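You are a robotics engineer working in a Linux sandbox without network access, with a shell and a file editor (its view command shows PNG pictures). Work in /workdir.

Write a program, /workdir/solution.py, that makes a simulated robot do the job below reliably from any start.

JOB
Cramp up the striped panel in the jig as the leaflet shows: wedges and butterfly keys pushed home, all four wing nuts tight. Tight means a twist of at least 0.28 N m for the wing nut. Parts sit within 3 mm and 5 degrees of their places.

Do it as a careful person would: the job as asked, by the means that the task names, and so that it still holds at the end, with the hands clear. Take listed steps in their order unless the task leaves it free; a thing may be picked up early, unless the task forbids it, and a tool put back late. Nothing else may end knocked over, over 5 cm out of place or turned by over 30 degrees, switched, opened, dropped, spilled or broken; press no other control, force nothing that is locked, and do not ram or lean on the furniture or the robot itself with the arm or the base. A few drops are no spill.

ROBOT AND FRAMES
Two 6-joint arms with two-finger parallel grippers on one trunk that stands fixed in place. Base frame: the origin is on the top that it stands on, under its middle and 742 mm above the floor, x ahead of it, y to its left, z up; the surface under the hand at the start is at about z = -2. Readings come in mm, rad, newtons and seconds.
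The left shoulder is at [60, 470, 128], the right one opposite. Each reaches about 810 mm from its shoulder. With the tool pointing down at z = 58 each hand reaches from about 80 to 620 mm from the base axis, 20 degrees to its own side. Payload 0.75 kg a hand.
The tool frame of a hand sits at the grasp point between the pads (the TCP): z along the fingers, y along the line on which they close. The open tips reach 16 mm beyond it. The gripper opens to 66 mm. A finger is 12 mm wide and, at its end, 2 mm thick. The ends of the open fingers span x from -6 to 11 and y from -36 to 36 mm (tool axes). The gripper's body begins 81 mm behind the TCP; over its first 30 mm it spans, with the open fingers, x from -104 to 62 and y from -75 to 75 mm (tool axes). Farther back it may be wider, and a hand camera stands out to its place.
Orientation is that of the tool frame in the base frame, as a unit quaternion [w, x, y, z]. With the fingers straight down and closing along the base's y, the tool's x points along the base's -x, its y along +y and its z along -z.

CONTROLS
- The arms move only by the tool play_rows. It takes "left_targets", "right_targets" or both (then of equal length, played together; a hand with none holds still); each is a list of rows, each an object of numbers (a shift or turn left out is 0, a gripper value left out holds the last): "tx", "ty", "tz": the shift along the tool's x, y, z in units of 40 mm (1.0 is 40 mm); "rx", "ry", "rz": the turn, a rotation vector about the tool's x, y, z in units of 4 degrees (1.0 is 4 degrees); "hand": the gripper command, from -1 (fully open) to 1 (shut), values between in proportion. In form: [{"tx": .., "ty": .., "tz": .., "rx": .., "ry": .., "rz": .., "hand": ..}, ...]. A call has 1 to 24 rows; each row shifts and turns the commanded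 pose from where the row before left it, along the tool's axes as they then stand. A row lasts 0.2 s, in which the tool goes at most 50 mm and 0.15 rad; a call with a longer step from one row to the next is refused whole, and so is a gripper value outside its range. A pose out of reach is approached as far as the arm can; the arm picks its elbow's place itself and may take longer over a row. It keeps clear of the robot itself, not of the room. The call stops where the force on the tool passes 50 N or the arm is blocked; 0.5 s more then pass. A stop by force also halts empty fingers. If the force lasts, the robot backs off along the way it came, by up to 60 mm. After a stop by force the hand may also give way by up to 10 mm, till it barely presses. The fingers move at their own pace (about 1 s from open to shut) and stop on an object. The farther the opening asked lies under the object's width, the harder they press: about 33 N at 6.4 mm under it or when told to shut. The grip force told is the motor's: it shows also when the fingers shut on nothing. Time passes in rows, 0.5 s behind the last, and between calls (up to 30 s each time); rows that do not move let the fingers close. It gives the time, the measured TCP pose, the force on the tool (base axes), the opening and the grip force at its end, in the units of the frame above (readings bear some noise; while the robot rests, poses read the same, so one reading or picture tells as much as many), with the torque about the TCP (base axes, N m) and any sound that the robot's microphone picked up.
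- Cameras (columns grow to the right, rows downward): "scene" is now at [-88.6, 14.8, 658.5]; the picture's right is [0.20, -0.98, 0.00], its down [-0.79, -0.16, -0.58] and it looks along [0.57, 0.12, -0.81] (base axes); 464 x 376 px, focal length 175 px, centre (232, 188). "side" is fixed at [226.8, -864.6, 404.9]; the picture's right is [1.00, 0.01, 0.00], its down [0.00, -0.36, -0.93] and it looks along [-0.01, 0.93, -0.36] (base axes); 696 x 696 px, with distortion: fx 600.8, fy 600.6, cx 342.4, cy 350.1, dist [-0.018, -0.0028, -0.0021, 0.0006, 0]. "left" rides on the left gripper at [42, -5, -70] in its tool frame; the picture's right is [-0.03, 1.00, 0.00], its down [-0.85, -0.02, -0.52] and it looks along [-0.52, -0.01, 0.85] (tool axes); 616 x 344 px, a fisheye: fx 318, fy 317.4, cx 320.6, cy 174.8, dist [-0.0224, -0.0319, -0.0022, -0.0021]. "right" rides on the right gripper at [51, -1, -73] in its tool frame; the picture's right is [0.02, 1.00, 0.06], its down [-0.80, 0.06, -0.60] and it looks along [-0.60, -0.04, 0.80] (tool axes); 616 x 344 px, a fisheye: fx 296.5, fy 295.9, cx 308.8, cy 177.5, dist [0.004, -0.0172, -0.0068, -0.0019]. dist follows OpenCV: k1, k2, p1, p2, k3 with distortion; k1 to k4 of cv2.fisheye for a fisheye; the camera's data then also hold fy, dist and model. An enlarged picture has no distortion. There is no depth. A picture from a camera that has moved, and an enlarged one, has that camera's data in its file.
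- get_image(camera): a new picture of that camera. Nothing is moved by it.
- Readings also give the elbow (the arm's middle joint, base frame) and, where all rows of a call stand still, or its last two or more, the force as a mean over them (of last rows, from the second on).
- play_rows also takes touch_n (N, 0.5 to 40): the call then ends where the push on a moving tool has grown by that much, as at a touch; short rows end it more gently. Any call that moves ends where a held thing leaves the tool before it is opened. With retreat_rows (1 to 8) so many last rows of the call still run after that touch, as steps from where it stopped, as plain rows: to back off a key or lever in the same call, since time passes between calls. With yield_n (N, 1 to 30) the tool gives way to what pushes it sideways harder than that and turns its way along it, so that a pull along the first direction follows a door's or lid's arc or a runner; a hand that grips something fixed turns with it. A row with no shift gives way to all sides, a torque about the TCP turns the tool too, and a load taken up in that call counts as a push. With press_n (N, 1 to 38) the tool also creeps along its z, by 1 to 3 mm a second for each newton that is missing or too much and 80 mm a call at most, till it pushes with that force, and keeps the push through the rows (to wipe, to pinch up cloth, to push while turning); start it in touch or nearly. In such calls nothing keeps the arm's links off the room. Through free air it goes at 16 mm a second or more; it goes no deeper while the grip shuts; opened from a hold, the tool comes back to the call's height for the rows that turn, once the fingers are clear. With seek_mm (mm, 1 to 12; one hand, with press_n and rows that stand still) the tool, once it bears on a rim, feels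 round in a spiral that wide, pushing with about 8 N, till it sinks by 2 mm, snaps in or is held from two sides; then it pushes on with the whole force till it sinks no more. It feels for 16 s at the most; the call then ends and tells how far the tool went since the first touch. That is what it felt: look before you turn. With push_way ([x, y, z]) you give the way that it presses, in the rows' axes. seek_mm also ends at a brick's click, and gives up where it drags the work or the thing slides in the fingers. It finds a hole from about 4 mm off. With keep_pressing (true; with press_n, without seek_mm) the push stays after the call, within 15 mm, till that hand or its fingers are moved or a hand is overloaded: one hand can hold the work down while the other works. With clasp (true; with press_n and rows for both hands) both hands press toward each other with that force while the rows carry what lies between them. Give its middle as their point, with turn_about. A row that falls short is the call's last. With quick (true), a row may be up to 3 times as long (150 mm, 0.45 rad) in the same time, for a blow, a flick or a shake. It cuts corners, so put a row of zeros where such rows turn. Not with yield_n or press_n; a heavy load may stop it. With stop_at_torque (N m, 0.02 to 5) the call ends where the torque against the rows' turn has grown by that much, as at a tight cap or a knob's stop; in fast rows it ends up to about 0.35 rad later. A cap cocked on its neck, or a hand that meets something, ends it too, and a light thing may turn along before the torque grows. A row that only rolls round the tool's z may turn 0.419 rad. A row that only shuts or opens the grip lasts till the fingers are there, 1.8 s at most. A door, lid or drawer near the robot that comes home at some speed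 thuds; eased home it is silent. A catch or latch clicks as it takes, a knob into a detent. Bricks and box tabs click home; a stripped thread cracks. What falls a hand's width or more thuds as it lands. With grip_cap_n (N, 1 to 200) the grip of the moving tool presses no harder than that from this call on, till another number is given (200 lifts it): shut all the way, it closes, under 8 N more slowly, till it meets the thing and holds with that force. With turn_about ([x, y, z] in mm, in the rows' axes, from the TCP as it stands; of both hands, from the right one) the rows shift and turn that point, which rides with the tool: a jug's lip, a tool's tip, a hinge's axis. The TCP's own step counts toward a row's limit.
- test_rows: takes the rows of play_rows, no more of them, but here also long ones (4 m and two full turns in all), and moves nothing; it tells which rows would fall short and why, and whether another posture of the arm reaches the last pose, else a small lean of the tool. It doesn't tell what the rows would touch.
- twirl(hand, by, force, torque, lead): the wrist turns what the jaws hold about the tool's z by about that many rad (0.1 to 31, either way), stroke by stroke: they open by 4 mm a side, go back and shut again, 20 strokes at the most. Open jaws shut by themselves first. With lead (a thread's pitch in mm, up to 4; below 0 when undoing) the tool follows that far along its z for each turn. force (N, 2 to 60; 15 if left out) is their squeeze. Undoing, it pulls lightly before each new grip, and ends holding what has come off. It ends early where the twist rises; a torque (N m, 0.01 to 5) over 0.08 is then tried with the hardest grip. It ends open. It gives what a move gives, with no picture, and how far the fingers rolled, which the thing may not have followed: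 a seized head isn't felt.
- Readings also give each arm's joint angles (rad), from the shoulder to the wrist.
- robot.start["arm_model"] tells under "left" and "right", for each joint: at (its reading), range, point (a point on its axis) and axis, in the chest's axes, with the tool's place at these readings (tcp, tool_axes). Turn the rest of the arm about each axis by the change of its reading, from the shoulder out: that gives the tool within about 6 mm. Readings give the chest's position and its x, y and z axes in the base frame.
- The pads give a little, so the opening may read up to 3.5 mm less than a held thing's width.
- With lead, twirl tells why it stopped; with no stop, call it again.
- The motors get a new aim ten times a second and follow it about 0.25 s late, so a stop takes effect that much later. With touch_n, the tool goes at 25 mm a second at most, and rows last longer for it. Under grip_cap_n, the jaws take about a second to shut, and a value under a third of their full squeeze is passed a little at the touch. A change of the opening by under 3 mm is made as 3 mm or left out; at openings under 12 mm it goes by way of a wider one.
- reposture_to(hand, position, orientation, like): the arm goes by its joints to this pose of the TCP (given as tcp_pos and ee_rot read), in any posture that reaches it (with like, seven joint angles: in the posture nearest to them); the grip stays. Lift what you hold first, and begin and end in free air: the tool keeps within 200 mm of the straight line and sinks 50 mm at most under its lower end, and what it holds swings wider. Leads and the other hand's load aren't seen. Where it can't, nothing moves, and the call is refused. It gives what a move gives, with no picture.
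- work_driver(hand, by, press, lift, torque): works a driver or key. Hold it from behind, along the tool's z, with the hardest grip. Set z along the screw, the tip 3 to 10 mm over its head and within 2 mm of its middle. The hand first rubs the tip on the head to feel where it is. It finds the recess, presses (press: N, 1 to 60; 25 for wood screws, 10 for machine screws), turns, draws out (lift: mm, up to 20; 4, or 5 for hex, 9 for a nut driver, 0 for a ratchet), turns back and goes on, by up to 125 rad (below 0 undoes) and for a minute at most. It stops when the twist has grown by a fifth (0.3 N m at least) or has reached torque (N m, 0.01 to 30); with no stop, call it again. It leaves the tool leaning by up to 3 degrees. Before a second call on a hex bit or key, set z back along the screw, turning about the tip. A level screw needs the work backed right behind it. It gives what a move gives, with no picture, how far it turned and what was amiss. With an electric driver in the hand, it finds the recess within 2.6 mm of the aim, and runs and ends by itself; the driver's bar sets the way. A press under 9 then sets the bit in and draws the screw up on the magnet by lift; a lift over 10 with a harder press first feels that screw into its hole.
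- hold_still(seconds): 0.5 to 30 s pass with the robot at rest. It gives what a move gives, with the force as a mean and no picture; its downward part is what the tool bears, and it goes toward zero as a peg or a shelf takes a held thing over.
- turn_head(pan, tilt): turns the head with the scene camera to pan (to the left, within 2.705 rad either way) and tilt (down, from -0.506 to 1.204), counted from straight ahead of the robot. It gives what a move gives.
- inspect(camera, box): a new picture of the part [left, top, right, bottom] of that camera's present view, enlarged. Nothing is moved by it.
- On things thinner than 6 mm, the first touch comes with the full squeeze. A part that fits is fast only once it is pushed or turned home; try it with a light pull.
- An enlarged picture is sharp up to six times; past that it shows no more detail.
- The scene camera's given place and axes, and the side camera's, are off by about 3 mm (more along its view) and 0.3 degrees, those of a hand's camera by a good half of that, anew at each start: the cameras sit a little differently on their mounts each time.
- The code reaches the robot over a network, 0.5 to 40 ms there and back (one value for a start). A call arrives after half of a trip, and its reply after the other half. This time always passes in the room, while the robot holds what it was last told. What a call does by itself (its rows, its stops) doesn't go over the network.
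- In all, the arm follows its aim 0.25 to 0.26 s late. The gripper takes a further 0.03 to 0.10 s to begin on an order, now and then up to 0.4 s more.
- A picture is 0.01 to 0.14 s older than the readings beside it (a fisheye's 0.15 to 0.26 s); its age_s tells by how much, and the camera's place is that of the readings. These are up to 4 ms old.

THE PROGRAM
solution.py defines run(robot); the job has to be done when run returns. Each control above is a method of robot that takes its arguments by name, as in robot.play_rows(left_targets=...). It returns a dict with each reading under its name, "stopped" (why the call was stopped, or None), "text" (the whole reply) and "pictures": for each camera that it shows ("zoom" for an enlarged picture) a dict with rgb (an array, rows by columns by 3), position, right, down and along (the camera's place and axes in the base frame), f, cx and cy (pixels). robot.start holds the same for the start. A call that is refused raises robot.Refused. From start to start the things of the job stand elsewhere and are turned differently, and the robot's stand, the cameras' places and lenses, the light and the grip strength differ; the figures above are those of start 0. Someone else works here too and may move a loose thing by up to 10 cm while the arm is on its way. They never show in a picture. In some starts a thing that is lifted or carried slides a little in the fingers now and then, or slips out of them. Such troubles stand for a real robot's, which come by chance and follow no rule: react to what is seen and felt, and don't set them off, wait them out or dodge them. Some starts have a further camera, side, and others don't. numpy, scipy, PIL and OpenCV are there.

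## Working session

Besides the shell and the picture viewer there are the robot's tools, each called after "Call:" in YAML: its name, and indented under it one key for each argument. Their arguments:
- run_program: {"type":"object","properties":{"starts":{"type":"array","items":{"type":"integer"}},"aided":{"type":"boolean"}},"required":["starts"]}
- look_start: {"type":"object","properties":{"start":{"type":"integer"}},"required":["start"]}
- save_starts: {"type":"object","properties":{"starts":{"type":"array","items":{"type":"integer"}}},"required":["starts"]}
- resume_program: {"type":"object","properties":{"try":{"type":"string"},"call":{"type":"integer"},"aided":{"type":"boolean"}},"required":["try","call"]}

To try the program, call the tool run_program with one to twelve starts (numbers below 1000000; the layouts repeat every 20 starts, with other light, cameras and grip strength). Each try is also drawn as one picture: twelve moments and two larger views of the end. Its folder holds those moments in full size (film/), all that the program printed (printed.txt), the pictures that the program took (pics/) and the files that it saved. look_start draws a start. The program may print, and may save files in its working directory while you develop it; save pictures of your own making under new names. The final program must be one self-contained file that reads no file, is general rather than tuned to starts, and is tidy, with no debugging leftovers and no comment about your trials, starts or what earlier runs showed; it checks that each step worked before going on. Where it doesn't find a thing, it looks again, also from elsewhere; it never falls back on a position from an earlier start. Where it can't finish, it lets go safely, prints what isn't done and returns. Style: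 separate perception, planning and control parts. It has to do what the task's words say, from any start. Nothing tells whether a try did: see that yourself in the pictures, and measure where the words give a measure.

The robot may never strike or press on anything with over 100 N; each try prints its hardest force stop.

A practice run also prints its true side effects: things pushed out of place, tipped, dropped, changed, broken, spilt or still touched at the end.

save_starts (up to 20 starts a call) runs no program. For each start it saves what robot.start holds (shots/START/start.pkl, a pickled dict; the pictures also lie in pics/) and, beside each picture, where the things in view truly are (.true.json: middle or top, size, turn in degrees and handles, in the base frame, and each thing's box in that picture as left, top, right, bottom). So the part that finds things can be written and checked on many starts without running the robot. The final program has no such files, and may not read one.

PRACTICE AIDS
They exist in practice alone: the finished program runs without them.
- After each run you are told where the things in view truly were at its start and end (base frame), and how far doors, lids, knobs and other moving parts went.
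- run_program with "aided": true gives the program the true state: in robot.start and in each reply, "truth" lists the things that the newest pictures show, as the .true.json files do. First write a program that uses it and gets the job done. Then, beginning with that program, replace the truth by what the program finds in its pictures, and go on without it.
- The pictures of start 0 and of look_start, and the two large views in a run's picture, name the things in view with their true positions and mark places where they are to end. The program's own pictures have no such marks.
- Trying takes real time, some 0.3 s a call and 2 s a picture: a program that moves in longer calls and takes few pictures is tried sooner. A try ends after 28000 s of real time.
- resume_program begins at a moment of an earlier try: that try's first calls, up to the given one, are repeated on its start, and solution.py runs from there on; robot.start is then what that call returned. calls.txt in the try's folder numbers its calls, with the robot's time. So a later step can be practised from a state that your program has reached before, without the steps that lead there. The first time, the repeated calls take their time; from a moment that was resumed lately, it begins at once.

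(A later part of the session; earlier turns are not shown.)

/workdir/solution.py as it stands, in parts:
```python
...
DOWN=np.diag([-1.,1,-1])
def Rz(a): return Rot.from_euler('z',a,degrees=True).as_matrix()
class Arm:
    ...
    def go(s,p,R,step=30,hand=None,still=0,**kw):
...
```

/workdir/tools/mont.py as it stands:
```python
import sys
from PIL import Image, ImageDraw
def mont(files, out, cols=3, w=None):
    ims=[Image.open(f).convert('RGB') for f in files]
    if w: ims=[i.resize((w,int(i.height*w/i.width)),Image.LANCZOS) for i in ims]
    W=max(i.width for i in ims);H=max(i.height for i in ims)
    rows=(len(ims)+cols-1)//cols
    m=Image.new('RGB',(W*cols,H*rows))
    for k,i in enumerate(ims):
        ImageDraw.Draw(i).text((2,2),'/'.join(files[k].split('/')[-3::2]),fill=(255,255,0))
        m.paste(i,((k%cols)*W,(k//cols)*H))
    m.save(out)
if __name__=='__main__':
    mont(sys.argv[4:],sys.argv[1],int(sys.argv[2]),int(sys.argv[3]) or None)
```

Call:
run_program:
  starts: [9]

```text
start 9: the program ran to its end; ended at 42 s after 50 calls; force stops 0; side effects: none; picture: runs/004_start9/film.png
truly, at the start (base frame, mm): dark stave middle [110.0, 216.0, 9.0], turned -100.0 degrees; light stave middle [373.0, 303.0, 9.0], turned -82.0 degrees; dark stave middle [260.0, 291.0, 9.0], turned -63.0 degrees; butterfly key middle [437.0, 120.0, 11.0], turned -100.0 degrees; butterfly key middle [452.0, 228.0, 11.0], turned -97.0 degrees; butterfly key middle [513.0, 226.0, 11.0], turned -107.0 degrees; butterfly key middle [513.0, 307.0, 11.0], turned -101.0 degrees; clamping bar middle [295.0, -251.0, 11.0], turned -6.0 degrees; clamping bar middle [279.0, -337.0, 11.0], turned 3.0 degrees; red wedge middle [472.0, -443.0, 46.0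], turned 86.0 degrees; red wedge middle [467.0, -511.0, 46.0], turned 86.0 degrees; thick washer middle [354.0, -435.0, 20.0], turned -105.0 degrees; thick washer middle [350.0, -503.0, 20.0], turned -99.0 degrees; thick washer middle [413.0, -438.0, 20.0], turned 110.0 degrees; thick washer middle [408.0, -507.0, 20.0], turned 72.0 degrees; wing nut middle [225.0, -445.0, 20.0], turned 101.0 degrees
truly, at the end (base frame, mm): dark stave middle [110.0, 216.0, 9.0], turned -100.0 degrees; light stave middle [373.0, 303.0, 9.0], turned -82.0 degrees; dark stave middle [260.0, 291.0, 9.0], turned -63.0 degrees; butterfly key middle [437.0, 120.0, 11.0], turned -100.0 degrees; butterfly key middle [452.0, 228.0, 11.0], turned -97.0 degrees; butterfly key middle [513.0, 226.0, 11.0], turned -107.0 degrees; butterfly key middle [513.0, 307.0, 11.0], turned -101.0 degrees; clamping bar middle [295.0, -251.0, 11.0], turned -6.0 degrees; clamping bar middle [279.0, -337.0, 11.0], turned 3.0 degrees; red wedge middle [472.0, -443.0, 46.0], turned 86.0 degrees; red wedge middle [467.0, -511.0, 46.0], turned 86.0 degrees; thick washer middle [354.0, -435.0, 20.0], turned -105.0 degrees; thick washer middle [350.0, -503.0, 20.0], turned -99.0 degrees; thick washer middle [413.0, -438.0, 20.0], turned 110.0 degrees; thick washer middle [408.0, -507.0, 20.0], turned 72.0 degrees; wing nut middle [225.0, -445.0, 20.0], turned 101.0 degrees
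.28 -0.01  1.59  0.99]
36.3 real 0.3 n1 cmd [300. 100. 202.] err [ 2.7  1.3 -2.1] [ 0.69 -0.23  0.  ] F [0.8, 1.6, 1.7] [0.12, 0.03, -0.02] None [] [ 0.99  0.29  0.    1.28 -0.01  1.58  0.99]
37.0 real 0.3 n1 cmd [300. 100. 201.] err [ 3.   0.8 -1.1] [ 0.57 -0.34  0.  ] F [1.1, -1.0, 3.0] [0.07, 0.1, -0.09] None [] [ 0.99  0.29  0.    1.28 -0.01  1.58  0.99]
37.8 real 0.4 n1 cmd [300. 100. 200.] err [3.1 0.6 0.1] [ 0.57 -0.34  0.  ] F [2.1, -1.5, 3.6] [0.04, 0.07, -0.1] None [] [ 0.99  0.29  0.    1.28 -0.01  1.58  0.99]
left hand would fall short: row 3, 4 (row 3: joint 6 at its end (1 is at the shoulder); short by 1.0 mm and 0.122 rad; another posture of the arm reaches the last pose)
0.749476432800293 taken dict_keys(['stopped', 'text', 'taken', 'pictures'])
0.7333636283874512 0.47 times; it has an f, cx and cy of its own {'position': array([257.9,  94. , 269.8]), 'right': array([-0.1 ,  0.99, -0.03]), 'down': array([0.84, 0.1 , 0.53]), 'along': array([ 0.53,  0.03, -0.84]), 'f': 143.6, 'cx': 307.8, 'cy': 307.8, 'age_s': 0.221}
0.6610395908355713 1.39 times; it has an f, cx and cy of its own {'position': array([257.9,  94. , 269.8]), 'right': array([-0.1 ,  0.99, -0.03]), 'down': array([0.84, 0.1 , 0.53]), 'along': array([ 0.53,  0.03, -0.84]), 'f': 426.6, 'cx': 291.1, 'cy': 307.6, 'age_s': 0.204}
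0.6568911075592041 1.41 times; it has an f, cx and cy of its own {'position': array([257.9,  94. , 269.8]), 'right': array([-0.1 ,  0.99, -0.03]), 'down': array([0.84, 0.1 , 0.53]), 'along': array([ 0.53,  0.03, -0.84]), 'f': 432.7, 'cx': 290.8, 'cy': 515.5, 'age_s': 0.197}
40.8 real 1.3 n11 cmd [300. 400. 250.] err [ 1.9 -1.2 -1.4] [ 0.34 -0.    0.  ] F [6.6, -1.6, 2.9] [0.05, -0.12, 0.06] None [] [ 0.29 -0.35  0.    1.86 -0.01  1.63  0.29]
time_s: 41.9
left_tcp_pos: [301.5, 398.8, 248.4]
left_ee_rot: [-0.001, 0.001, 1.0, 0.003]
left_ft_force: [6.2, -3.4, 3.4]
left_moment: [0.08, -0.03, 0.11]
left_finger_gap: 66.1
left_grasp_force: 0.1
left_joint angles: [0.291, -0.351, 0.0, 1.862, -0.005, 1.634, 0.288]
left_elbow: [15.1, 482.9, 429.9]
right_tcp_pos: [347.0, -424.0, 333.7]
right_ee_rot: [-0.01, 0.0, 1.0, -0.003]
right_ft_force: [-0.5, -1.6, -1.3]
right_moment: [0.08, -0.05, 0.06]
right_finger_gap: 66.1
right_grasp_force: 0.1
right_joint angles: [0.161, -0.157, 0.0, 1.389, -0.002, 1.93, 0.159]
right_elbow: [71.2, -467.9, 434.1]
chest position: [-0.0, -0.0, 127.9]
chest axes: [[1.0, 0.0, 0.0], [0.0, 1.0, 0.0], [0.0, 0.0, 1.0]]
head pan, tilt: [0.002, 0.998] []
```

```bash
cd /workdir; cat $(ls -d runs/* | tail -1)/printed.txt | cut -c1-260
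```

```text
0.8 real 0.4 n1 cmd [300.1 471.3 323.4] err [ 0.4 -0.1  0. ] [ 0.   -0.11  0.  ] F [0.5, 0.2, 0.2] [0.08, 0.1, 0.05] None [] [-0.01 -0.33  0.    1.59  0.    1.9  -0.01]
time_s: 0.8
left_tcp_pos: [300.5, 471.2, 323.4]
left_ee_rot: [-0.008, 0.0, 1.0, -0.001]
left_ft_force: [0.5, 0.2, 0.2]
left_mean force: [0.67, -0.26, 0.83]
left_moment: [0.08, 0.1, 0.05]
left_finger_gap: 66.1
left_grasp_force: 0.1
left_joint angles: [-0.005, -0.333, 0.0, 1.59, 0.002, 1.901, -0.005]
left_elbow: [18.0, 469.8, 431.1]
right_tcp_pos: [346.9, -423.7, 333.6]
right_ee_rot: [-0.01, 0.0, 1.0, -0.003]
right_ft_force: [0.2, -1.4, -0.4]
right_mean force: [0.09, -0.47, -0.44]
right_moment: [0.1, -0.07, 0.1]
right_finger_gap: 66.1
right_grasp_force: 0.1
right_joint angles: [0.161, -0.157, 0.0, 1.389, -0.002, 1.93, 0.159]
right_elbow: [71.2, -467.9, 434.1]
left joints allow a turn about the tool's z of: [2.967, -2.967]
chest position: [-0.0, -0.0, 127.9]
chest axes: [[1.0, 0.0, 0.0], [0.0, 1.0, 0.0], [0.0, 0.0, 1.0]]
head pan, tilt: [-0.101, 0.988]
1.5 real 0.4 n1 cmd [300.1 471.3 323.4] err [ 0.4 -0.1  0. ] [ 0.   -0.11  0.  ] F [0.9, -0.9, 1.0] [0.09, 0.11, 0.11] None [] [-0.01 -0.33  0.    1.59  0.    1.9  -0.01]
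5.0 real 1.7 n14 cmd [300. 100. 200.] err [-0.3  3.8 -4.2] [1.03 0.   0.  ] F [-5.2, 9.1, -3.1] [-0.02, 0.08, -0.07] None [] [ 1.    0.28  0.    1.3  -0.01  1.57  0.99]
5.7 real 0.4 n1 cmd [300. 100. 200.] err [ 0.2  3.1 -4. ] [1.03 0.   0.  ] F [-5.7, 9.5, -3.0] [-0.06, 0.0, -0.04] None [] [ 1.    0.28  0.    1.3  -0.01  1.57  0.99]
6.5 real 0.5 n1 cmd [300. 100. 200.] err [ 0.2  3.1 -4. ] [1.03 0.   0.  ] F [-4.9, 9.3, -3.9] [-0.03, 0.0, -0.07] None [] [ 1.    0.28  0.    1.3  -0.01  1.57  0.99]
7.2 real 0.4 n1 cmd [300. 100. 200.] err [ 0.2  3.1 -4. ] [1.03 0.   0.  ] F [-4.5, 8.4, -3.7] [-0.07, 0.02, -0.07] None [] [ 1.    0.28  0.    1.3  -0.01  1.57  0.99]
time_s: 10.8
left_tcp_pos: [300.2, 103.0, 196.0]
left_ee_rot: [0.0, 0.0, 1.0, 0.009]
left_ft_force: [-5.0, 9.3, -2.9]
left_mean force: [-5.32, 9.08, -3.53]
left_moment: [-0.05, 0.04, -0.05]
left_finger_gap: 66.1
left_grasp_force: 0.1
left_joint angles: [0.997, 0.284, 0.0, 1.297, -0.009, 1.574, 0.995]
left_elbow: [137.2, 350.9, 399.0]
right_tcp_pos: [347.0, -424.0, 333.7]
right_ee_rot: [-0.01, 0.0, 1.0, -0.003]
right_ft_force: [-0.6, -0.8, -1.3]
right_mean force: [-0.5, -0.82, -1.0]
right_moment: [0.06, -0.04, 0.05]
right_finger_gap: 66.1
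right_grasp_force: 0.0
right_joint angles: [0.161, -0.157, 0.0, 1.389, -0.002, 1.93, 0.159]
right_elbow: [71.2, -467.9, 434.1]
chest position: [-0.0, -0.0, 127.9]
chest axes: [[1.0, 0.0, 0.0], [0.0, 1.0, 0.0], [0.0, 0.0, 1.0]]
head pan, tilt: [-0.101, 0.988]
11.5 real 0.5 n1 cmd [301. 100. 200.] err [-0.5  2.6 -4.2] [1.03 0.   0.  ] F [-5.8, 10.3, -4.8] [-0.09, -0.05, -0.01] None [] [ 1.    0.29  0.    1.29 -0.01  1.57  0.99]
12.3 real 0.4 n1 cmd [302. 100. 200.] err [-0.8  1.6 -3.2] [ 1.03 -0.11  0.  ] F [-6.7, 8.4, -4.0] [-0.07, 0.0, 0.1] None [] [ 1.    0.29  0.    1.29 -0.01  1.58  0.99]
13.0 real 0.3 n1 cmd [303. 100. 200.] err [-1.5  1.1 -3.2] [ 1.03 -0.11 -0.11] F [-6.8, 8.0, -3.5] [-0.13, -0.02, 0.1] None [] [ 1.    0.29  0.    1.28 -0.01  1.58  0.99]
13.8 real 0.4 n1 cmd [304. 100. 200.] err [-2.2  0.7 -3.6] [ 1.03 -0.11 -0.11] F [-7.6, 9.3, -3.7] [-0.11, -0.04, 0.09] None [] [ 1.    0.29  0.    1.28 -0.01  1.58  0.99]
14.5 real 0.4 n1 cmd [305. 100. 200.] err [-1.7  1.1 -3.5] [ 1.03 -0.11 -0.11] F [-6.7, 9.2, -3.7] [-0.08, -0.05, 0.07] None [] [ 0.99  0.3   0.    1.28 -0.01  1.58  0.99]
15.3 real 0.4 n1 cmd [306. 100. 200.] err [-2.4  0.7 -3.6] [ 1.03 -0.11 -0.11] F [-6.7, 8.7, -3.8] [-0.12, -0.04, 0.1] None [] [ 0.99  0.3   0.    1.28 -0.01  1.58  0.99]
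16.0 real 0.4 n1 cmd [305. 100. 200.] err [-1.4  0.7 -3.6] [ 1.03 -0.11 -0.11] F [-6.8, 8.5, -3.0] [-0.08, -0.03, 0.03] None [] [ 0.99  0.3   0.    1.28 -0.01  1.58  0.99]
16.8 real 0.5 n1 cmd [304. 100. 200.] err [-0.4  0.7 -3.6] [ 1.03 -0.11 -0.11] F [-3.9, 5.3, -0.9] [-0.03, 0.04, 0.02] None [] [ 0.99  0.3   0.    1.28 -0.01  1.58  0.99]
17.5 real 0.4 n1 cmd [303. 100. 200.] err [ 0.6  0.6 -3.5] [ 1.03 -0.11 -0.11] F [-1.3, 1.9, -0.1] [0.05, 0.06, -0.04] None [] [ 0.99  0.3   0.    1.28 -0.01  1.58  0.99]
18.3 real 0.4 n1 cmd [302. 100. 200.] err [ 1.6  0.5 -3.5] [ 0.92 -0.11 -0.11] F [1.5, -1.7, 1.8] [0.09, 0.08, -0.05] None [] [ 0.99  0.3   0.    1.28 -0.01  1.58  0.99]
19.0 real 0.3 n1 cmd [301. 100. 200.] err [ 2.7  0.3 -3.5] [ 0.92 -0.11 -0.11] F [3.0, -3.6, 2.6] [0.05, 0.04, -0.06] None [] [ 0.99  0.3   0.    1.28 -0.01  1.58  0.99]
19.8 real 0.3 n1 cmd [300. 100. 200.] err [ 3.6  0.4 -4. ] [ 0.92 -0.11  0.  ] F [4.0, -6.4, 2.9] [0.05, 0.07, -0.07] None [] [ 0.99  0.3   0.    1.28 -0.01  1.58  0.99]
20.5 real 0.3 n1 cmd [300. 101. 200.] err [ 3.2  0.1 -6. ] [1.15 0.   0.  ] F [5.4, -8.4, 2.8] [0.04, 0.07, -0.07] None [] [ 0.99  0.3   0.    1.28 -0.01  1.58  0.99]
21.3 real 0.4 n1 cmd [300. 102. 200.] err [ 2.9 -0.4 -7.4] [1.26 0.11 0.  ] F [6.0, -7.0, 3.1] [0.08, 0.07, -0.07] None [] [ 0.99  0.3   0.    1.29 -0.01  1.57  0.99]
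22.0 real 0.4 n1 cmd [300. 103. 200.] err [ 2.3 -0.6 -8.9] [1.49 0.34 0.  ] F [7.1, -10.8, 2.9] [0.08, 0.07, 0.01] None [] [ 0.99  0.3   0.    1.29 -0.01  1.57  0.99]
22.8 real 0.4 n1 cmd [300. 104. 200.] err [ 2.  -1.  -9.7] [1.49 0.34 0.  ] F [7.4, -11.6, 3.4] [0.09, 0.04, 0.02] None [] [ 0.99  0.3   0.    1.3  -0.01  1.57  0.99]
23.5 real 0.4 n1 cmd [300. 105. 200.] err [ 2.  -1.9 -9.5] [1.49 0.34 0.  ] F [6.4, -10.8, 1.9] [0.03, 0.07, 0.06] None [] [ 0.99  0.3   0.    1.3  -0.01  1.57  0.99]
24.3 real 0.4 n1 cmd [300. 106. 200.] err [ 1.1 -2.  -9.7] [1.49 0.34 0.  ] F [7.4, -11.7, 2.2] [0.01, 0.06, 0.06] None [] [ 0.99  0.29  0.    1.31 -0.01  1.57  0.99]
25.0 real 0.4 n1 cmd [300. 105. 200.] err [ 1.  -0.8 -9.4] [1.49 0.34 0.  ] F [4.1, -7.8, 0.8] [0.05, 0.01, 0.06] None [] [ 0.99  0.29  0.    1.31 -0.01  1.57  0.99]
25.8 real 0.4 n1 cmd [300. 104. 200.] err [ 1.   0.1 -9.4] [1.49 0.34 0.  ] F [4.7, -7.3, 1.3] [0.0, 0.02, 0.0] None [] [ 0.99  0.29  0.    1.31 -0.01  1.57  0.99]
26.5 real 0.3 n1 cmd [300. 103. 200.] err [ 1.1  1.1 -9.4] [1.49 0.34 0.  ] F [2.1, -3.1, -0.8] [-0.09, -0.04, -0.04] None [] [ 0.99  0.29  0.    1.31 -0.01  1.57  0.99]
27.3 real 0.4 n1 cmd [300. 102. 200.] err [ 0.9  2.4 -9.2] [1.49 0.34 0.  ] F [-1.9, 3.3, -4.5] [-0.13, -0.01, 0.0] None [] [ 0.99  0.29  0.    1.31 -0.01  1.57  0.99]
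28.0 real 0.3 n1 cmd [300. 101. 200.] err [ 1.6  2.6 -6.8] [1.26 0.23 0.  ] F [-3.2, 6.4, -3.4] [-0.1, 0.0, -0.06] None [] [ 0.99  0.29  0.    1.3  -0.01  1.57  0.99]
28.8 real 0.4 n1 cmd [300. 100. 200.] err [ 1.5  3.3 -6.1] [1.26 0.11 0.11] F [-3.7, 7.0, -4.4] [-0.08, -0.04, -0.1] None [] [ 0.99  0.29  0.    1.29 -0.01  1.57  0.99]
29.5 real 0.3 n1 cmd [300. 100. 201.] err [ 1.7  3.  -5.7] [1.15 0.11 0.11] F [-3.8, 7.7, -3.1] [-0.1, -0.05, -0.09] None [] [ 0.99  0.29  0.    1.29 -0.01  1.58  0.99]
30.3 real 0.3 n1 cmd [300. 100. 202.] err [ 1.7  3.1 -6.3] [1.15 0.11 0.11] F [-4.6, 7.3, -4.2] [-0.08, -0.03, -0.07] None [] [ 0.99  0.29  0.    1.29 -0.01  1.58  0.99]
31.0 real 0.3 n1 cmd [300. 100. 203.] err [ 1.6  3.2 -6.9] [1.26 0.11 0.11] F [-4.0, 7.8, -4.5] [-0.1, 0.0, -0.05] None [] [ 0.99  0.29  0.    1.29 -0.01  1.58  0.99]
31.8 real 2.0 n1 cmd [300. 100. 204.] err [ 2.2  2.6 -5.4] [1.15 0.   0.11] F [-3.2, 6.3, -4.3] [-0.09, -0.01, -0.09] None [] [ 0.99  0.29  0.    1.28 -0.01  1.59  0.99]
32.5 real 0.5 n1 cmd [300. 100. 205.] err [ 1.9  3.  -6. ] [1.15 0.11 0.11] F [-4.9, 7.9, -4.3] [-0.1, -0.03, -0.08] None [] [ 0.99  0.29  0.    1.28 -0.01  1.59  0.99]
33.3 real 0.3 n1 cmd [300. 100. 206.] err [ 1.6  3.1 -6.1] [1.15 0.11 0.11] F [-4.0, 8.1, -4.6] [-0.09, -0.01, -0.06] None [] [ 0.99  0.29  0.    1.28 -0.01  1.59  0.99]
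34.0 real 0.4 n1 cmd [300. 100. 205.] err [ 1.5  3.  -5.1] [1.15 0.11 0.11] F [-5.0, 8.3, -3.6] [0.04, 0.08, -0.07] None [] [ 0.99  0.29  0.    1.28 -0.01  1.59  0.99]
34.8 real 0.3 n1 cmd [300. 100. 204.] err [ 1.5  3.  -4.1] [1.15 0.11 0.  ] F [-4.4, 8.0, -3.6] [0.03, 0.11, -0.1] None [] [ 0.99  0.29  0.    1.28 -0.01  1.59  0.99]
35.5 real 0.4 n1 cmd [300. 100. 203.] err [ 2.2  1.9 -3. ] [ 0.92 -0.11  0.  ] F [1.0, 2.1, 0.3] [0.05, 0.07, -0.07] None [] [ 0.99  0.29  0.    1.28 -0.01  1.59  0.99]
36.3 real 0.3 n1 cmd [300. 100. 202.] err [ 2.7  1.3 -2.1] [ 0.69 -0.23  0.  ] F [0.8, 1.6, 1.7] [0.12, 0.03, -0.02] None [] [ 0.99  0.29  0.    1.28 -0.01  1.58  0.99]
37.0 real 0.3 n1 cmd [300. 100. 201.] err [ 3.   0.8 -1.1] [ 0.57 -0.34  0.  ] F [1.1, -1.0, 3.0] [0.07, 0.1, -0.09] None [] [ 0.99  0.29  0.    1.28 -0.01  1.58  0.99]
37.8 real 0.4 n1 cmd [300. 100. 200.] err [3.1 0.6 0.1] [ 0.57 -0.34  0.  ] F [2.1, -1.5, 3.6] [0.04, 0.07, -0.1] None [] [ 0.99  0.29  0.    1.28 -0.01  1.58  0.99]
left hand would fall short: row 3, 4 (row 3: joint 6 at its end (1 is at the shoulder); short by 1.0 mm and 0.122 rad; another posture of the arm reaches the last pose)
0.749476432800293 taken dict_keys(['stopped', 'text', 'taken', 'pictures'])
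0.7333636283874512 0.47 times; it has an f, cx and cy of its own {'position': array([257.9,  94. , 269.8]), 'right': array([-0.1 ,  0.99, -0.03]), 'down': array([0.84, 0.1 , 0.53]), 'along': array([ 0.53,  0.03, -0.84]), 'f': 143.6, 'cx': 307.8, 'cy': 307.8, '
0.6610395908355713 1.39 times; it has an f, cx and cy of its own {'position': array([257.9,  94. , 269.8]), 'right': array([-0.1 ,  0.99, -0.03]), 'down': array([0.84, 0.1 , 0.53]), 'along': array([ 0.53,  0.03, -0.84]), 'f': 426.6, 'cx': 291.1, 'cy': 307.6, '
0.6568911075592041 1.41 times; it has an f, cx and cy of its own {'position': array([257.9,  94. , 269.8]), 'right': array([-0.1 ,  0.99, -0.03]), 'down': array([0.84, 0.1 , 0.53]), 'along': array([ 0.53,  0.03, -0.84]), 'f': 432.7, 'cx': 290.8, 'cy': 515.5, '
40.8 real 1.3 n11 cmd [300. 400. 250.] err [ 1.9 -1.2 -1.4] [ 0.34 -0.    0.  ] F [6.6, -1.6, 2.9] [0.05, -0.12, 0.06] None [] [ 0.29 -0.35  0.    1.86 -0.01  1.63  0.29]
time_s: 41.9
left_tcp_pos: [301.5, 398.8, 248.4]
left_ee_rot: [-0.001, 0.001, 1.0, 0.003]
left_ft_force: [6.2, -3.4, 3.4]
left_moment: [0.08, -0.03, 0.11]
left_finger_gap: 66.1
left_grasp_force: 0.1
left_joint angles: [0.291, -0.351, 0.0, 1.862, -0.005, 1.634, 0.288]
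left_elbow: [15.1, 482.9, 429.9]
right_tcp_pos: [347.0, -424.0, 333.7]
right_ee_rot: [-0.01, 0.0, 1.0, -0.003]
right_ft_force: [-0.5, -1.6, -1.3]
right_moment: [0.08, -0.05, 0.06]
right_finger_gap: 66.1
right_grasp_force: 0.1
right_joint angles: [0.161, -0.157, 0.0, 1.389, -0.002, 1.93, 0.159]
right_elbow: [71.2, -467.9, 434.1]
chest position: [-0.0, -0.0, 127.9]
chest axes: [[1.0, 0.0, 0.0], [0.0, 1.0, 0.0], [0.0, 0.0, 1.0]]
head pan, tilt: [0.002, 0.998] []
```

```bash
cd /workdir; P=runs/004_start9/pics; ls $P; python3 tools/mont.py view/a.png 2 0 $(ls $P/*.png | grep -v 000_)
```

```text
000_left.json
000_left.png
000_right.json
000_right.png
000_scene.json
000_scene.png
000_side.json
000_side.png
052_left.json
052_left.png
053_zoom.json
053_zoom.png
054_zoom.json
054_zoom.png
055_zoom.json
055_zoom.png
```

View /workdir/view/a.png

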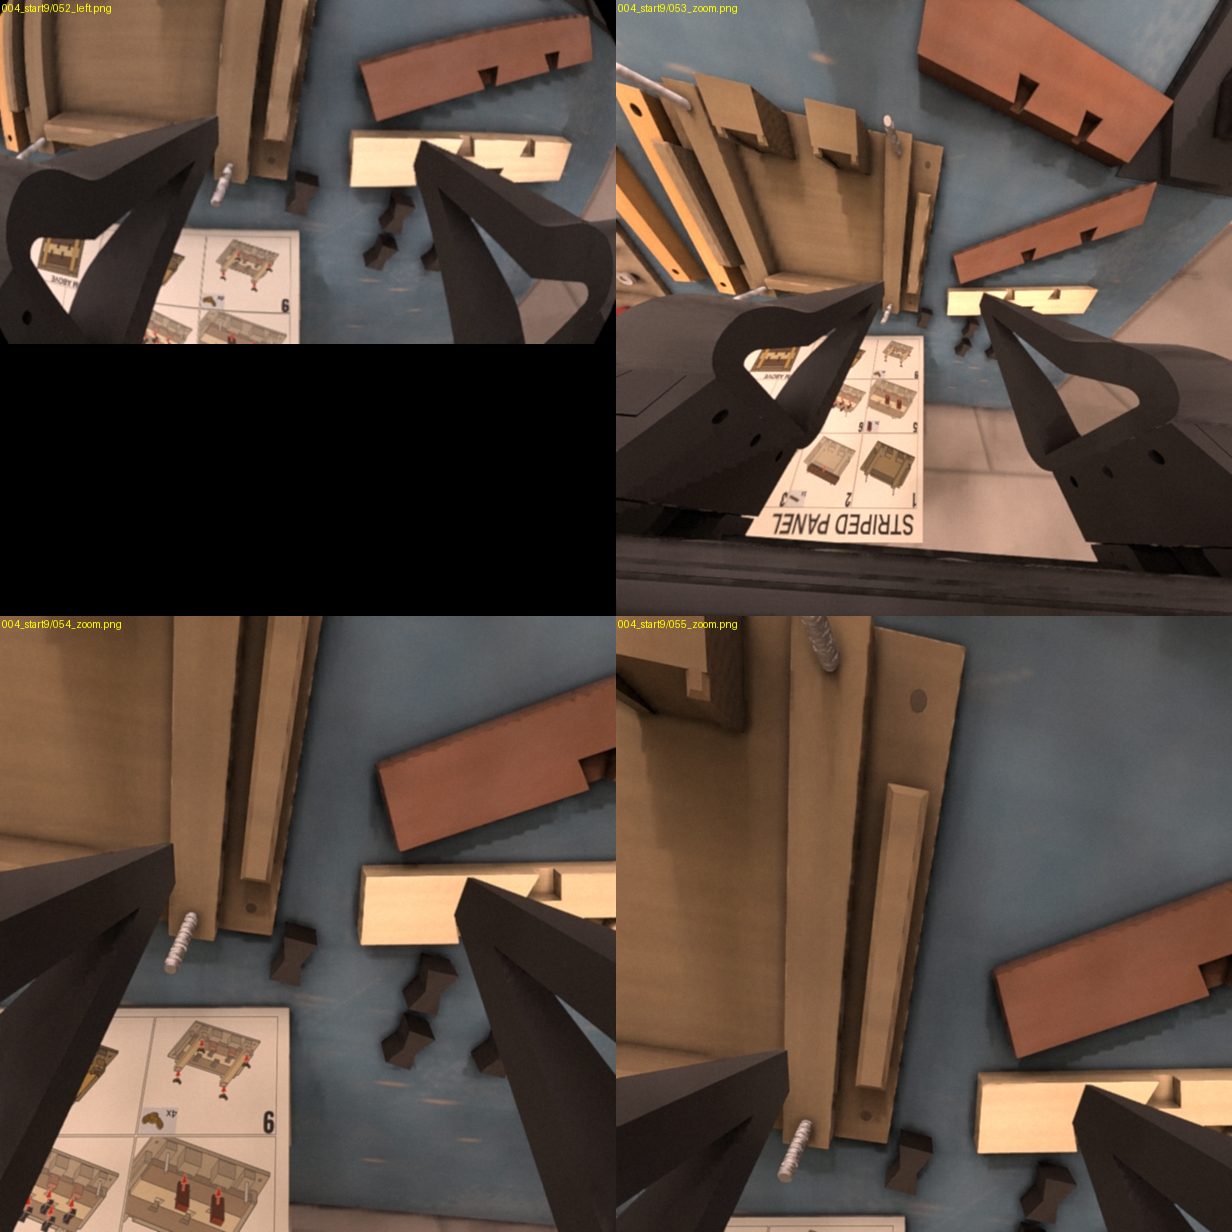

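```bash
cd /workdir; python3 - <<'EOF'
s=open('solution.py').read()
s=s[:s.index('def run')]
s+='''
import cv2
LOG=[]
def proj(cam,P):
    v=np.array([cam['right'],cam['down'],cam['along']])@(np.array(P)-cam['position'])
    if cam.get('model')=='fisheye':
        r=np.hypot(v[0],v[1]);th=np.arctan2(r,v[2]);k=cam['dist'];td=th*(1+k[0]*th**2+k[1]*th**4+k[2]*th**6+k[3]*th**8)
        return np.array([cam['cx'],cam['cy']])+cam['f']*td*v[:2]/r
    return np.array([cam['cx'],cam['cy']])+cam['f']*v[:2]/v[2]
def run(robot):
    L=Arm(robot,'left');R=Arm(robot,'right')
    def shot(cam,box,tag):
        r=robot.inspect(camera=cam,box=[int(round(b)) for b in box]);p=r['pictures']['zoom']
        LOG.append(dict(tag=tag,cam=cam,pic=p,L=dict(L.r,pictures=None),R=dict(R.r,pictures=None)));print(len(LOG)-1,tag,cam,p['f'])
    def at(cam,P,half,tag):
        u=proj(robot.start['pictures'][cam],P);shot(cam,[u[0]-half*(1.234 if cam=='scene' else 1),u[1]-half,u[0]+half*(1.234 if cam=='scene' else 1),u[1]+half],tag)
    J=np.array([300,-55,0])
    for d in ([0,0,20],):
        at('scene',J+d,55,'jig');at('side',J+d,120,'jig')
    for dx in (-60,60):
        for dy in (-80,80):
            at('scene',J+[dx,dy,30],29,'jig');at('side',J+[dx,dy,30],55,'jig')
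    for x in (250,350,450):
        at('scene',[x,-470,20],29,'tray');at('side',[x,-470,30],90,'tray')
    for P in ([110,216,9],[373,303,9],[260,291,9],[295,-251,11]): at('scene',P,45,'part')
    at('side',[225,-445,20],55,'nut');at('side',[467,-511,50],60,'wedge');at('side',[408,-507,20],55,'washer')
    def hand(A,P,yaw,tilt=0,tag='jig',zoom=False):
        A.go(P,Rz(yaw)@DOWN@Rot.from_euler('y',tilt,degrees=True).as_matrix(),still=2)
        shot(A.side,[88,0,528,200],tag)
        if zoom: shot(A.side,[218,0,398,160],tag+'z')
    hand(L,[373,303,200],0,0,'stave',True);hand(L,[373,303,110],0,0,'stave',True);hand(L,[470,228,70],0,0,'key',True);hand(L,[470,228,70],60,0,'key',True)
    hand(L,[260,291,150],20,0,'dstave',True)
    hand(L,[300,50,170],0)
    hand(L,[330,-55,220],0);hand(L,[330,-55,140],0);hand(L,[230,-20,120],0,zoom=True);hand(L,[230,-20,120],-90,zoom=True);hand(L,[230,-20,120],-170,zoom=True)
    hand(L,[300,-55,150],-170);hand(L,[300,-55,150],-90);hand(L,[400,60,130],-90,zoom=True);hand(L,[300,60,150],60);hand(L,[300,60,150],0,15);hand(L,[300,60,150],0,-15)
    L.go([300,400,250],DOWN)
    hand(R,[460,-480,130],0,0,'wedge',True);hand(R,[380,-470,110],0,0,'tray',True);hand(R,[250,-470,80],0,0,'nut',True);hand(R,[250,-470,80],90,0,'nut',True);hand(R,[400,-470,180],90,0,'tray',True)
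    hand(R,[290,-290,170],90,0,'bar',True)
    hand(R,[300,-160,160],90);hand(R,[300,-55,160],90);hand(R,[300,60,160],90);hand(R,[220,-90,120],90,zoom=True);hand(R,[220,-90,120],170,zoom=True);hand(R,[300,-55,200],170);hand(R,[300,-55,200],80);hand(R,[300,-55,200],0);hand(R,[400,-160,130],0,zoom=True);hand(R,[200,-160,130],0,zoom=True)
    pickle.dump(LOG,open('log.pkl','wb'))
'''
open('solution.py','w').write(s)
EOF
```

```text
(no output)
```

Call:
run_program:
  starts: [9]

```text
start 9: the program ran to its end; ended at 84 s after 109 calls; force stops 1, the hardest at 50 N; side effects: none; picture: runs/005_start9/film.png
truly, at the start (base frame, mm): dark stave middle [110.0, 216.0, 9.0], turned -100.0 degrees; light stave middle [373.0, 303.0, 9.0], turned -82.0 degrees; dark stave middle [260.0, 291.0, 9.0], turned -63.0 degrees; butterfly key middle [437.0, 120.0, 11.0], turned -100.0 degrees; butterfly key middle [452.0, 228.0, 11.0], turned -97.0 degrees; butterfly key middle [513.0, 226.0, 11.0], turned -107.0 degrees; butterfly key middle [513.0, 307.0, 11.0], turned -101.0 degrees; clamping bar middle [295.0, -251.0, 11.0], turned -6.0 degrees; clamping bar middle [279.0, -337.0, 11.0], turned 3.0 degrees; red wedge middle [472.0, -443.0, 46.0], turned 86.0 degrees; red wedge middle [467.0, -511.0, 46.0], turned 86.0 degrees; thick washer middle [354.0, -435.0, 20.0], turned -105.0 degrees; thick washer middle [350.0, -503.0, 20.0], turned -99.0 degrees; thick washer middle [413.0, -438.0, 20.0], turned 110.0 degrees; thick washer middle [408.0, -507.0, 20.0], turned 72.0 degrees; wing nut middle [225.0, -445.0, 20.0], turned 101.0 degrees
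truly, at the end (base frame, mm): dark stave middle [110.0, 216.0, 9.0], turned -100.0 degrees; light stave middle [373.0, 303.0, 9.0], turned -82.0 degrees; dark stave middle [260.0, 291.0, 9.0], turned -63.0 degrees; butterfly key middle [437.0, 120.0, 11.0], turned -100.0 degrees; butterfly key middle [465.0, 168.0, 11.0], turned -94.0 degrees; butterfly key middle [513.0, 226.0, 11.0], turned -107.0 degrees; butterfly key middle [513.0, 307.0, 11.0], turned -101.0 degrees; clamping bar middle [295.0, -251.0, 11.0], turned -6.0 degrees; clamping bar middle [279.0, -337.0, 11.0], turned 3.0 degrees; red wedge middle [472.0, -443.0, 46.0], turned 86.0 degrees; red wedge middle [467.0, -511.0, 46.0], turned 86.0 degrees; thick washer middle [354.0, -435.0, 20.0], turned -105.0 degrees; thick washer middle [350.0, -503.0, 20.0], turned -99.0 degrees; thick washer middle [413.0, -438.0, 20.0], turned 110.0 degrees; thick washer middle [408.0, -507.0, 20.0], turned 72.0 degrees; wing nut middle [225.0, -445.0, 20.0], turned 101.0 degrees
-0.    1.06 -1.57]
55 nut right 311.5
56 nutz right 923.5
57.8 real 1.2 n9 cmd [ 400. -470.  180.] err [-2.3 -0.9 -0.7] [-0.08  0.24  0.  ] F [-7.7, 1.2, -3.8] [-0.01, -0.11, -0.09] None [] [-0.   -0.05  0.    1.8  -0.    1.4  -1.57]
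57 tray right 311.5
58 trayz right 923.5
60.5 real 1.3 n10 cmd [ 290. -290.  170.] err [ 1.9 -3.1 -0.8] [-0.57  0.08 -0.16] F [4.0, 2.7, 0.9] [0.0, 0.14, 0.11] None [] [ 0.66 -0.2   0.    1.98 -0.01  1.36 -0.91]
59 bar right 311.5
60 barz right 923.5
62.5 real 1.0 n7 cmd [ 300. -160.  160.] err [ 0.3 -5.8 -3.2] [-1.05 -0.08 -0.08] F [-5.6, -7.5, -2.9] [0.12, 0.0, 0.06] None [] [ 0.91  0.13  0.    1.65 -0.01  1.38 -0.66]
61 jig right 311.5
64.3 real 0.9 n6 cmd [300. -55. 160.] err [ 1.9 -5.  -5.3] [-1.22 -0.08  0.  ] F [-5.7, -11.9, -4.3] [0.12, -0.02, 0.11] None [] [ 1.04  0.43  0.    1.21 -0.01  1.52 -0.53]
62 jig right 311.5
65.8 real 0.8 n6 cmd [300.  60. 160.] err [  2.6 -26.8  -6.9] [-1.3  -0.16  0.16] F [-3.1, -6.6, 0.5] [0.09, 0.01, 0.12] None [] [ 1.13  0.97  0.    0.25 -0.01  1.94 -0.45]
63 jig right 311.5
68.3 real 1.2 n8 cmd [220. -90. 120.] err [  4.2 -26.5  -9.2] [-1.54 -0.08 -0.16] F [5.2, 10.3, -0.7] [-0.04, 0.1, 0.1] None [] [ 1.14  0.18  0.    1.74 -0.01  1.25 -0.42]
64 jig right 311.5
65 jigz right 923.5
71.3 real 1.5 n12 cmd [220. -90. 120.] err [  2.9 -26.6  -9.1] [-1.52 -0.33 -0.55] F [2.2, 7.7, -1.5] [0.05, 0.05, -0.08] None [] [ 1.15  0.18  0.    1.74 -0.02  1.24 -1.8 ]
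66 jig right 311.5
67 jigz right 923.5
73.2 real 0.9 n6 cmd [300. -55. 200.] err [ -1.8 -27.5  -4.7] [-1.18 -0.36 -0.21] F [-7.8, -10.5, -4.4] [0.06, -0.05, -0.08] None [] [ 1.03  0.35  0.    1.21 -0.02  1.6  -1.94]
68 jig right 311.5
76.6 real 1.6 n14 cmd [300. -55. 200.] err [ -1.  -26.3  -4.7] [-1.33 -0.37  0.43] F [-5.3, -7.7, -2.6] [0.09, -0.03, 0.12] None [] [ 1.03  0.35  0.    1.2  -0.02  1.61 -0.38]
69 jig right 311.5
79.6 real 1.5 n12 cmd [300. -55. 200.] err [ -1.4 -25.1  -5.1] [-1.15 -0.23  0.57] F [-1.3, -1.7, -0.1] [-0.13, -0.06, 0.09] None [] [ 1.03  0.35  0.    1.2  -0.01  1.6   1.01]
70 jig right 311.5
81.8 real 1.1 n8 cmd [ 400. -160.  130.] err [  1.4 -24.4  -2.3] [-0.69 -0.11 -0.11] F [2.8, 3.0, 2.1] [-0.05, 0.09, -0.1] None [] [ 0.7   0.33  0.    1.46 -0.01  1.36  0.7 ]
71 jig right 311.5
72 jigz right 923.5
84.3 real 1.2 n9 cmd [ 200. -160.  130.] err [  3.5 -26.4  -6.6] [-1.15 -0.23  0.  ] F [4.9, 7.4, 0.0] [-0.03, 0.09, 0.06] None [] [ 1.11 -0.06  0.    2.   -0.01  1.22  1.11]
73 jig right 311.5
74 jigz right 923.5
```

```bash
cd /workdir; grep real runs/005_start9/printed.txt | cut -c1-250 | head -20; ls runs/005_start9; mkdir -p g; python3 - <<'EOF'
import pickle
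from PIL import Image
import sys; sys.path.insert(0,'tools')
from mont import mont
L=pickle.load(open('runs/005_start9/log.pkl','rb'))
for i,l in enumerate(L): Image.fromarray(l['pic']['rgb']).save(f'g/{i:02d}.png')
mont([f'./g/{i:02d}.png' for i in range(0,36)],'view/a.png',6,320)
mont([f'./g/{i:02d}.png' for i in range(36,75)],'view/b.png',7,280)
EOF
```

```text
3.8 real 1.3 n10 cmd [373. 303. 200.] err [-1.4  2.7 -1. ] [0.57 0.46 0.  ] F [-6.3, 4.3, -3.0] [-0.03, 0.13, -0.1] None [] [ 0.49 -0.01  0.    1.68 -0.01  1.48  0.49]
5.4 real 0.8 n5 cmd [373. 303. 110.] err [2.3 0.7 3.2] [ 0.23 -0.34  0.  ] F [0.8, 0.8, 3.6] [-0.03, 0.15, -0.06] None [] [ 0.49  0.06  0.    1.89 -0.01  1.19  0.49]
7.5 real 1.2 n7 cmd [470. 228.  70.] err [-0.9  4.  -2. ] [0.57 0.46 0.  ] F [-8.2, 6.0, -0.6] [-0.14, -0.06, -0.06] None [] [ 0.53  0.48  0.    1.42 -0.01  1.25  0.53]
10.2 real 1.3 n10 cmd [470. 228.  70.] err [ 1.4  3.  -1.6] [0.61 0.09 0.16] F [-4.3, 4.1, 1.3] [-0.04, 0.1, -0.08] None [] [ 0.53  0.49  0.    1.41 -0.01  1.25  1.58]
12.8 real 1.3 n10 cmd [260. 291. 150.] err [ 2.2  0.3 -1.7] [ 0.51 -0.26  0.62] F [6.2, -5.0, 0.6] [-0.12, -0.04, 0.1] None [] [ 0.73 -0.25  0.    2.11 -0.01  1.28  1.09]
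15.7 real 1.5 n11 cmd [300.  50. 170.] err [ 2.3  3.8 -4.7] [ 1.15 -0.34  0.57] F [-6.1, 11.3, -3.2] [-0.08, 0.05, 0.08] None [] [ 1.05  0.45  0.    1.14 -0.01  1.56  1.06]
16.9 real 0.6 n7 cmd [330. -55. 220.] err [ -9.7  49.8 -30.6] [ 1.49 -0.11  0.11] F [-3.4, 7.8, -1.3] [0.02, -0.04, -0.06] None [] [ 1.07  0.9   0.    0.26 -0.01  2.    1.07]
18.6 real 0.8 n5 cmd [330. -55. 140.] err [ -9.9  50.7 -39.9] [2.18 0.23 0.  ] F [9.4, -17.5, 1.1] [0.12, -0.03, -0.1] None [] [ 1.07  0.75  0.    0.85 -0.01  1.58  1.07]
20.4 real 0.9 n6 cmd [230. -20. 120.] err [-10.5  49.6 -35.4] [ 1.95 -0.11 -0.11] F [5.5, -12.6, -1.1] [0.08, 0.0, -0.09] None [] [ 1.23  0.46  0.    1.4  -0.01  1.31  1.23]
23.8 real 1.7 n14 cmd [230. -20. 120.] err [-10.8  50.2 -35.7] [ 1.7  -0.24  0.32] F [3.6, -9.9, -0.8] [0.08, 0.09, 0.14] None [] [ 1.23  0.46  0.    1.41 -0.01  1.3  -0.33]
26.9 real 1.8 n12 cmd [230. -20. 120.] err [-55.1  32.7 -31.9] [ 0.05  2.07 -2.66] F [-11.4, -17.9, -1.8] [-0.15, -0.23, 0.58] None [] [ 1.31  0.45  0.    1.4   0.03  1.3  -1.71]
28.1 real 0.7 n5 cmd [300. -55. 150.] err [-99.   68.9 -67.6] [ 5.85  2.81 -3.34] F [13.2, -17.8, -1.1] [0.15, 0.11, -0.31] stopped in row 3 (left hand): the force on the tool passed its limit at 50 N (the readings are from after the stop); the comma
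31.1 real 1.8 n12 cmd [300. -55. 150.] err [-72.8 110.4 -63.2] [12.5   3.25 -3.65] F [10.3, 37.1, 16.7] [-0.48, 0.42, -2.46] None [] [ 1.2   0.52  0.    1.31 -0.03  1.54 -0.43]
33.3 real 1.2 n8 cmd [400.  60. 130.] err [-119.    60.3  -66.1] [ 6.    5.35 -4.06] F [6.8, -9.0, -1.3] [0.07, 0.11, 0.17] None [] [ 1.    0.38  0.    1.61  0.02  1.29 -0.65]
38.2 real 2.3 n21 cmd [300.  60. 150.] err [-114.2   67.3  -54.5] [ 5.83  4.82 -4.55] F [3.8, -8.5, -0.7] [0.06, -0.01, -0.11] None [] [1.2  0.19 0.   1.79 0.04 1.29 2.15]
40.8 real 1.3 n10 cmd [300.  60. 150.] err [-118.5   68.7  -51.1] [ 5.79  4.48 -4.35] F [-4.4, 7.9, -1.2] [-0.02, -0.15, 0.1] None [] [1.1  0.26 0.   1.71 0.24 1.44 0.97]
42.6 real 0.9 n6 cmd [300.  60. 150.] err [-115.3   67.   -54.1] [ 5.76  4.88 -4.22] F [2.5, -8.6, -1.4] [0.09, 0.09, -0.03] None [] [ 1.33  0.13  0.    1.87 -0.21  1.18  1.33]
45.6 real 1.5 n12 cmd [300. 400. 250.] err [-83.5  52.7 -25.8] [ 4.82  5.28 -4.25] F [-0.6, -0.7, -4.7] [-0.07, -0.09, 0.08] None [] [ 0.2  -0.61  0.    2.13 -0.07  1.72  0.11]
48.1 real 1.4 n10 cmd [ 460. -480.  130.] err [2.2 1.9 3.7] [-0.11 -0.34  0.23] F [-0.6, 1.1, 3.2] [0.04, 0.11, -0.13] None [] [-0.02  0.18  0.    1.66 -0.    1.3  -0.02]
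49.8 real 0.8 n5 cmd [ 380. -470.  110.] err [ 1.6 -3.2 -2.3] [-0.11  0.34 -0.  ] F [9.9, -0.8, 0.3] [0.08, 0.1, 0.07] None [] [-0.01 -0.03  0.    2.02 -0.    1.16 -0.01]
calls.txt
film
film.png
log.pkl
pics
printed.txt
solution.py
```

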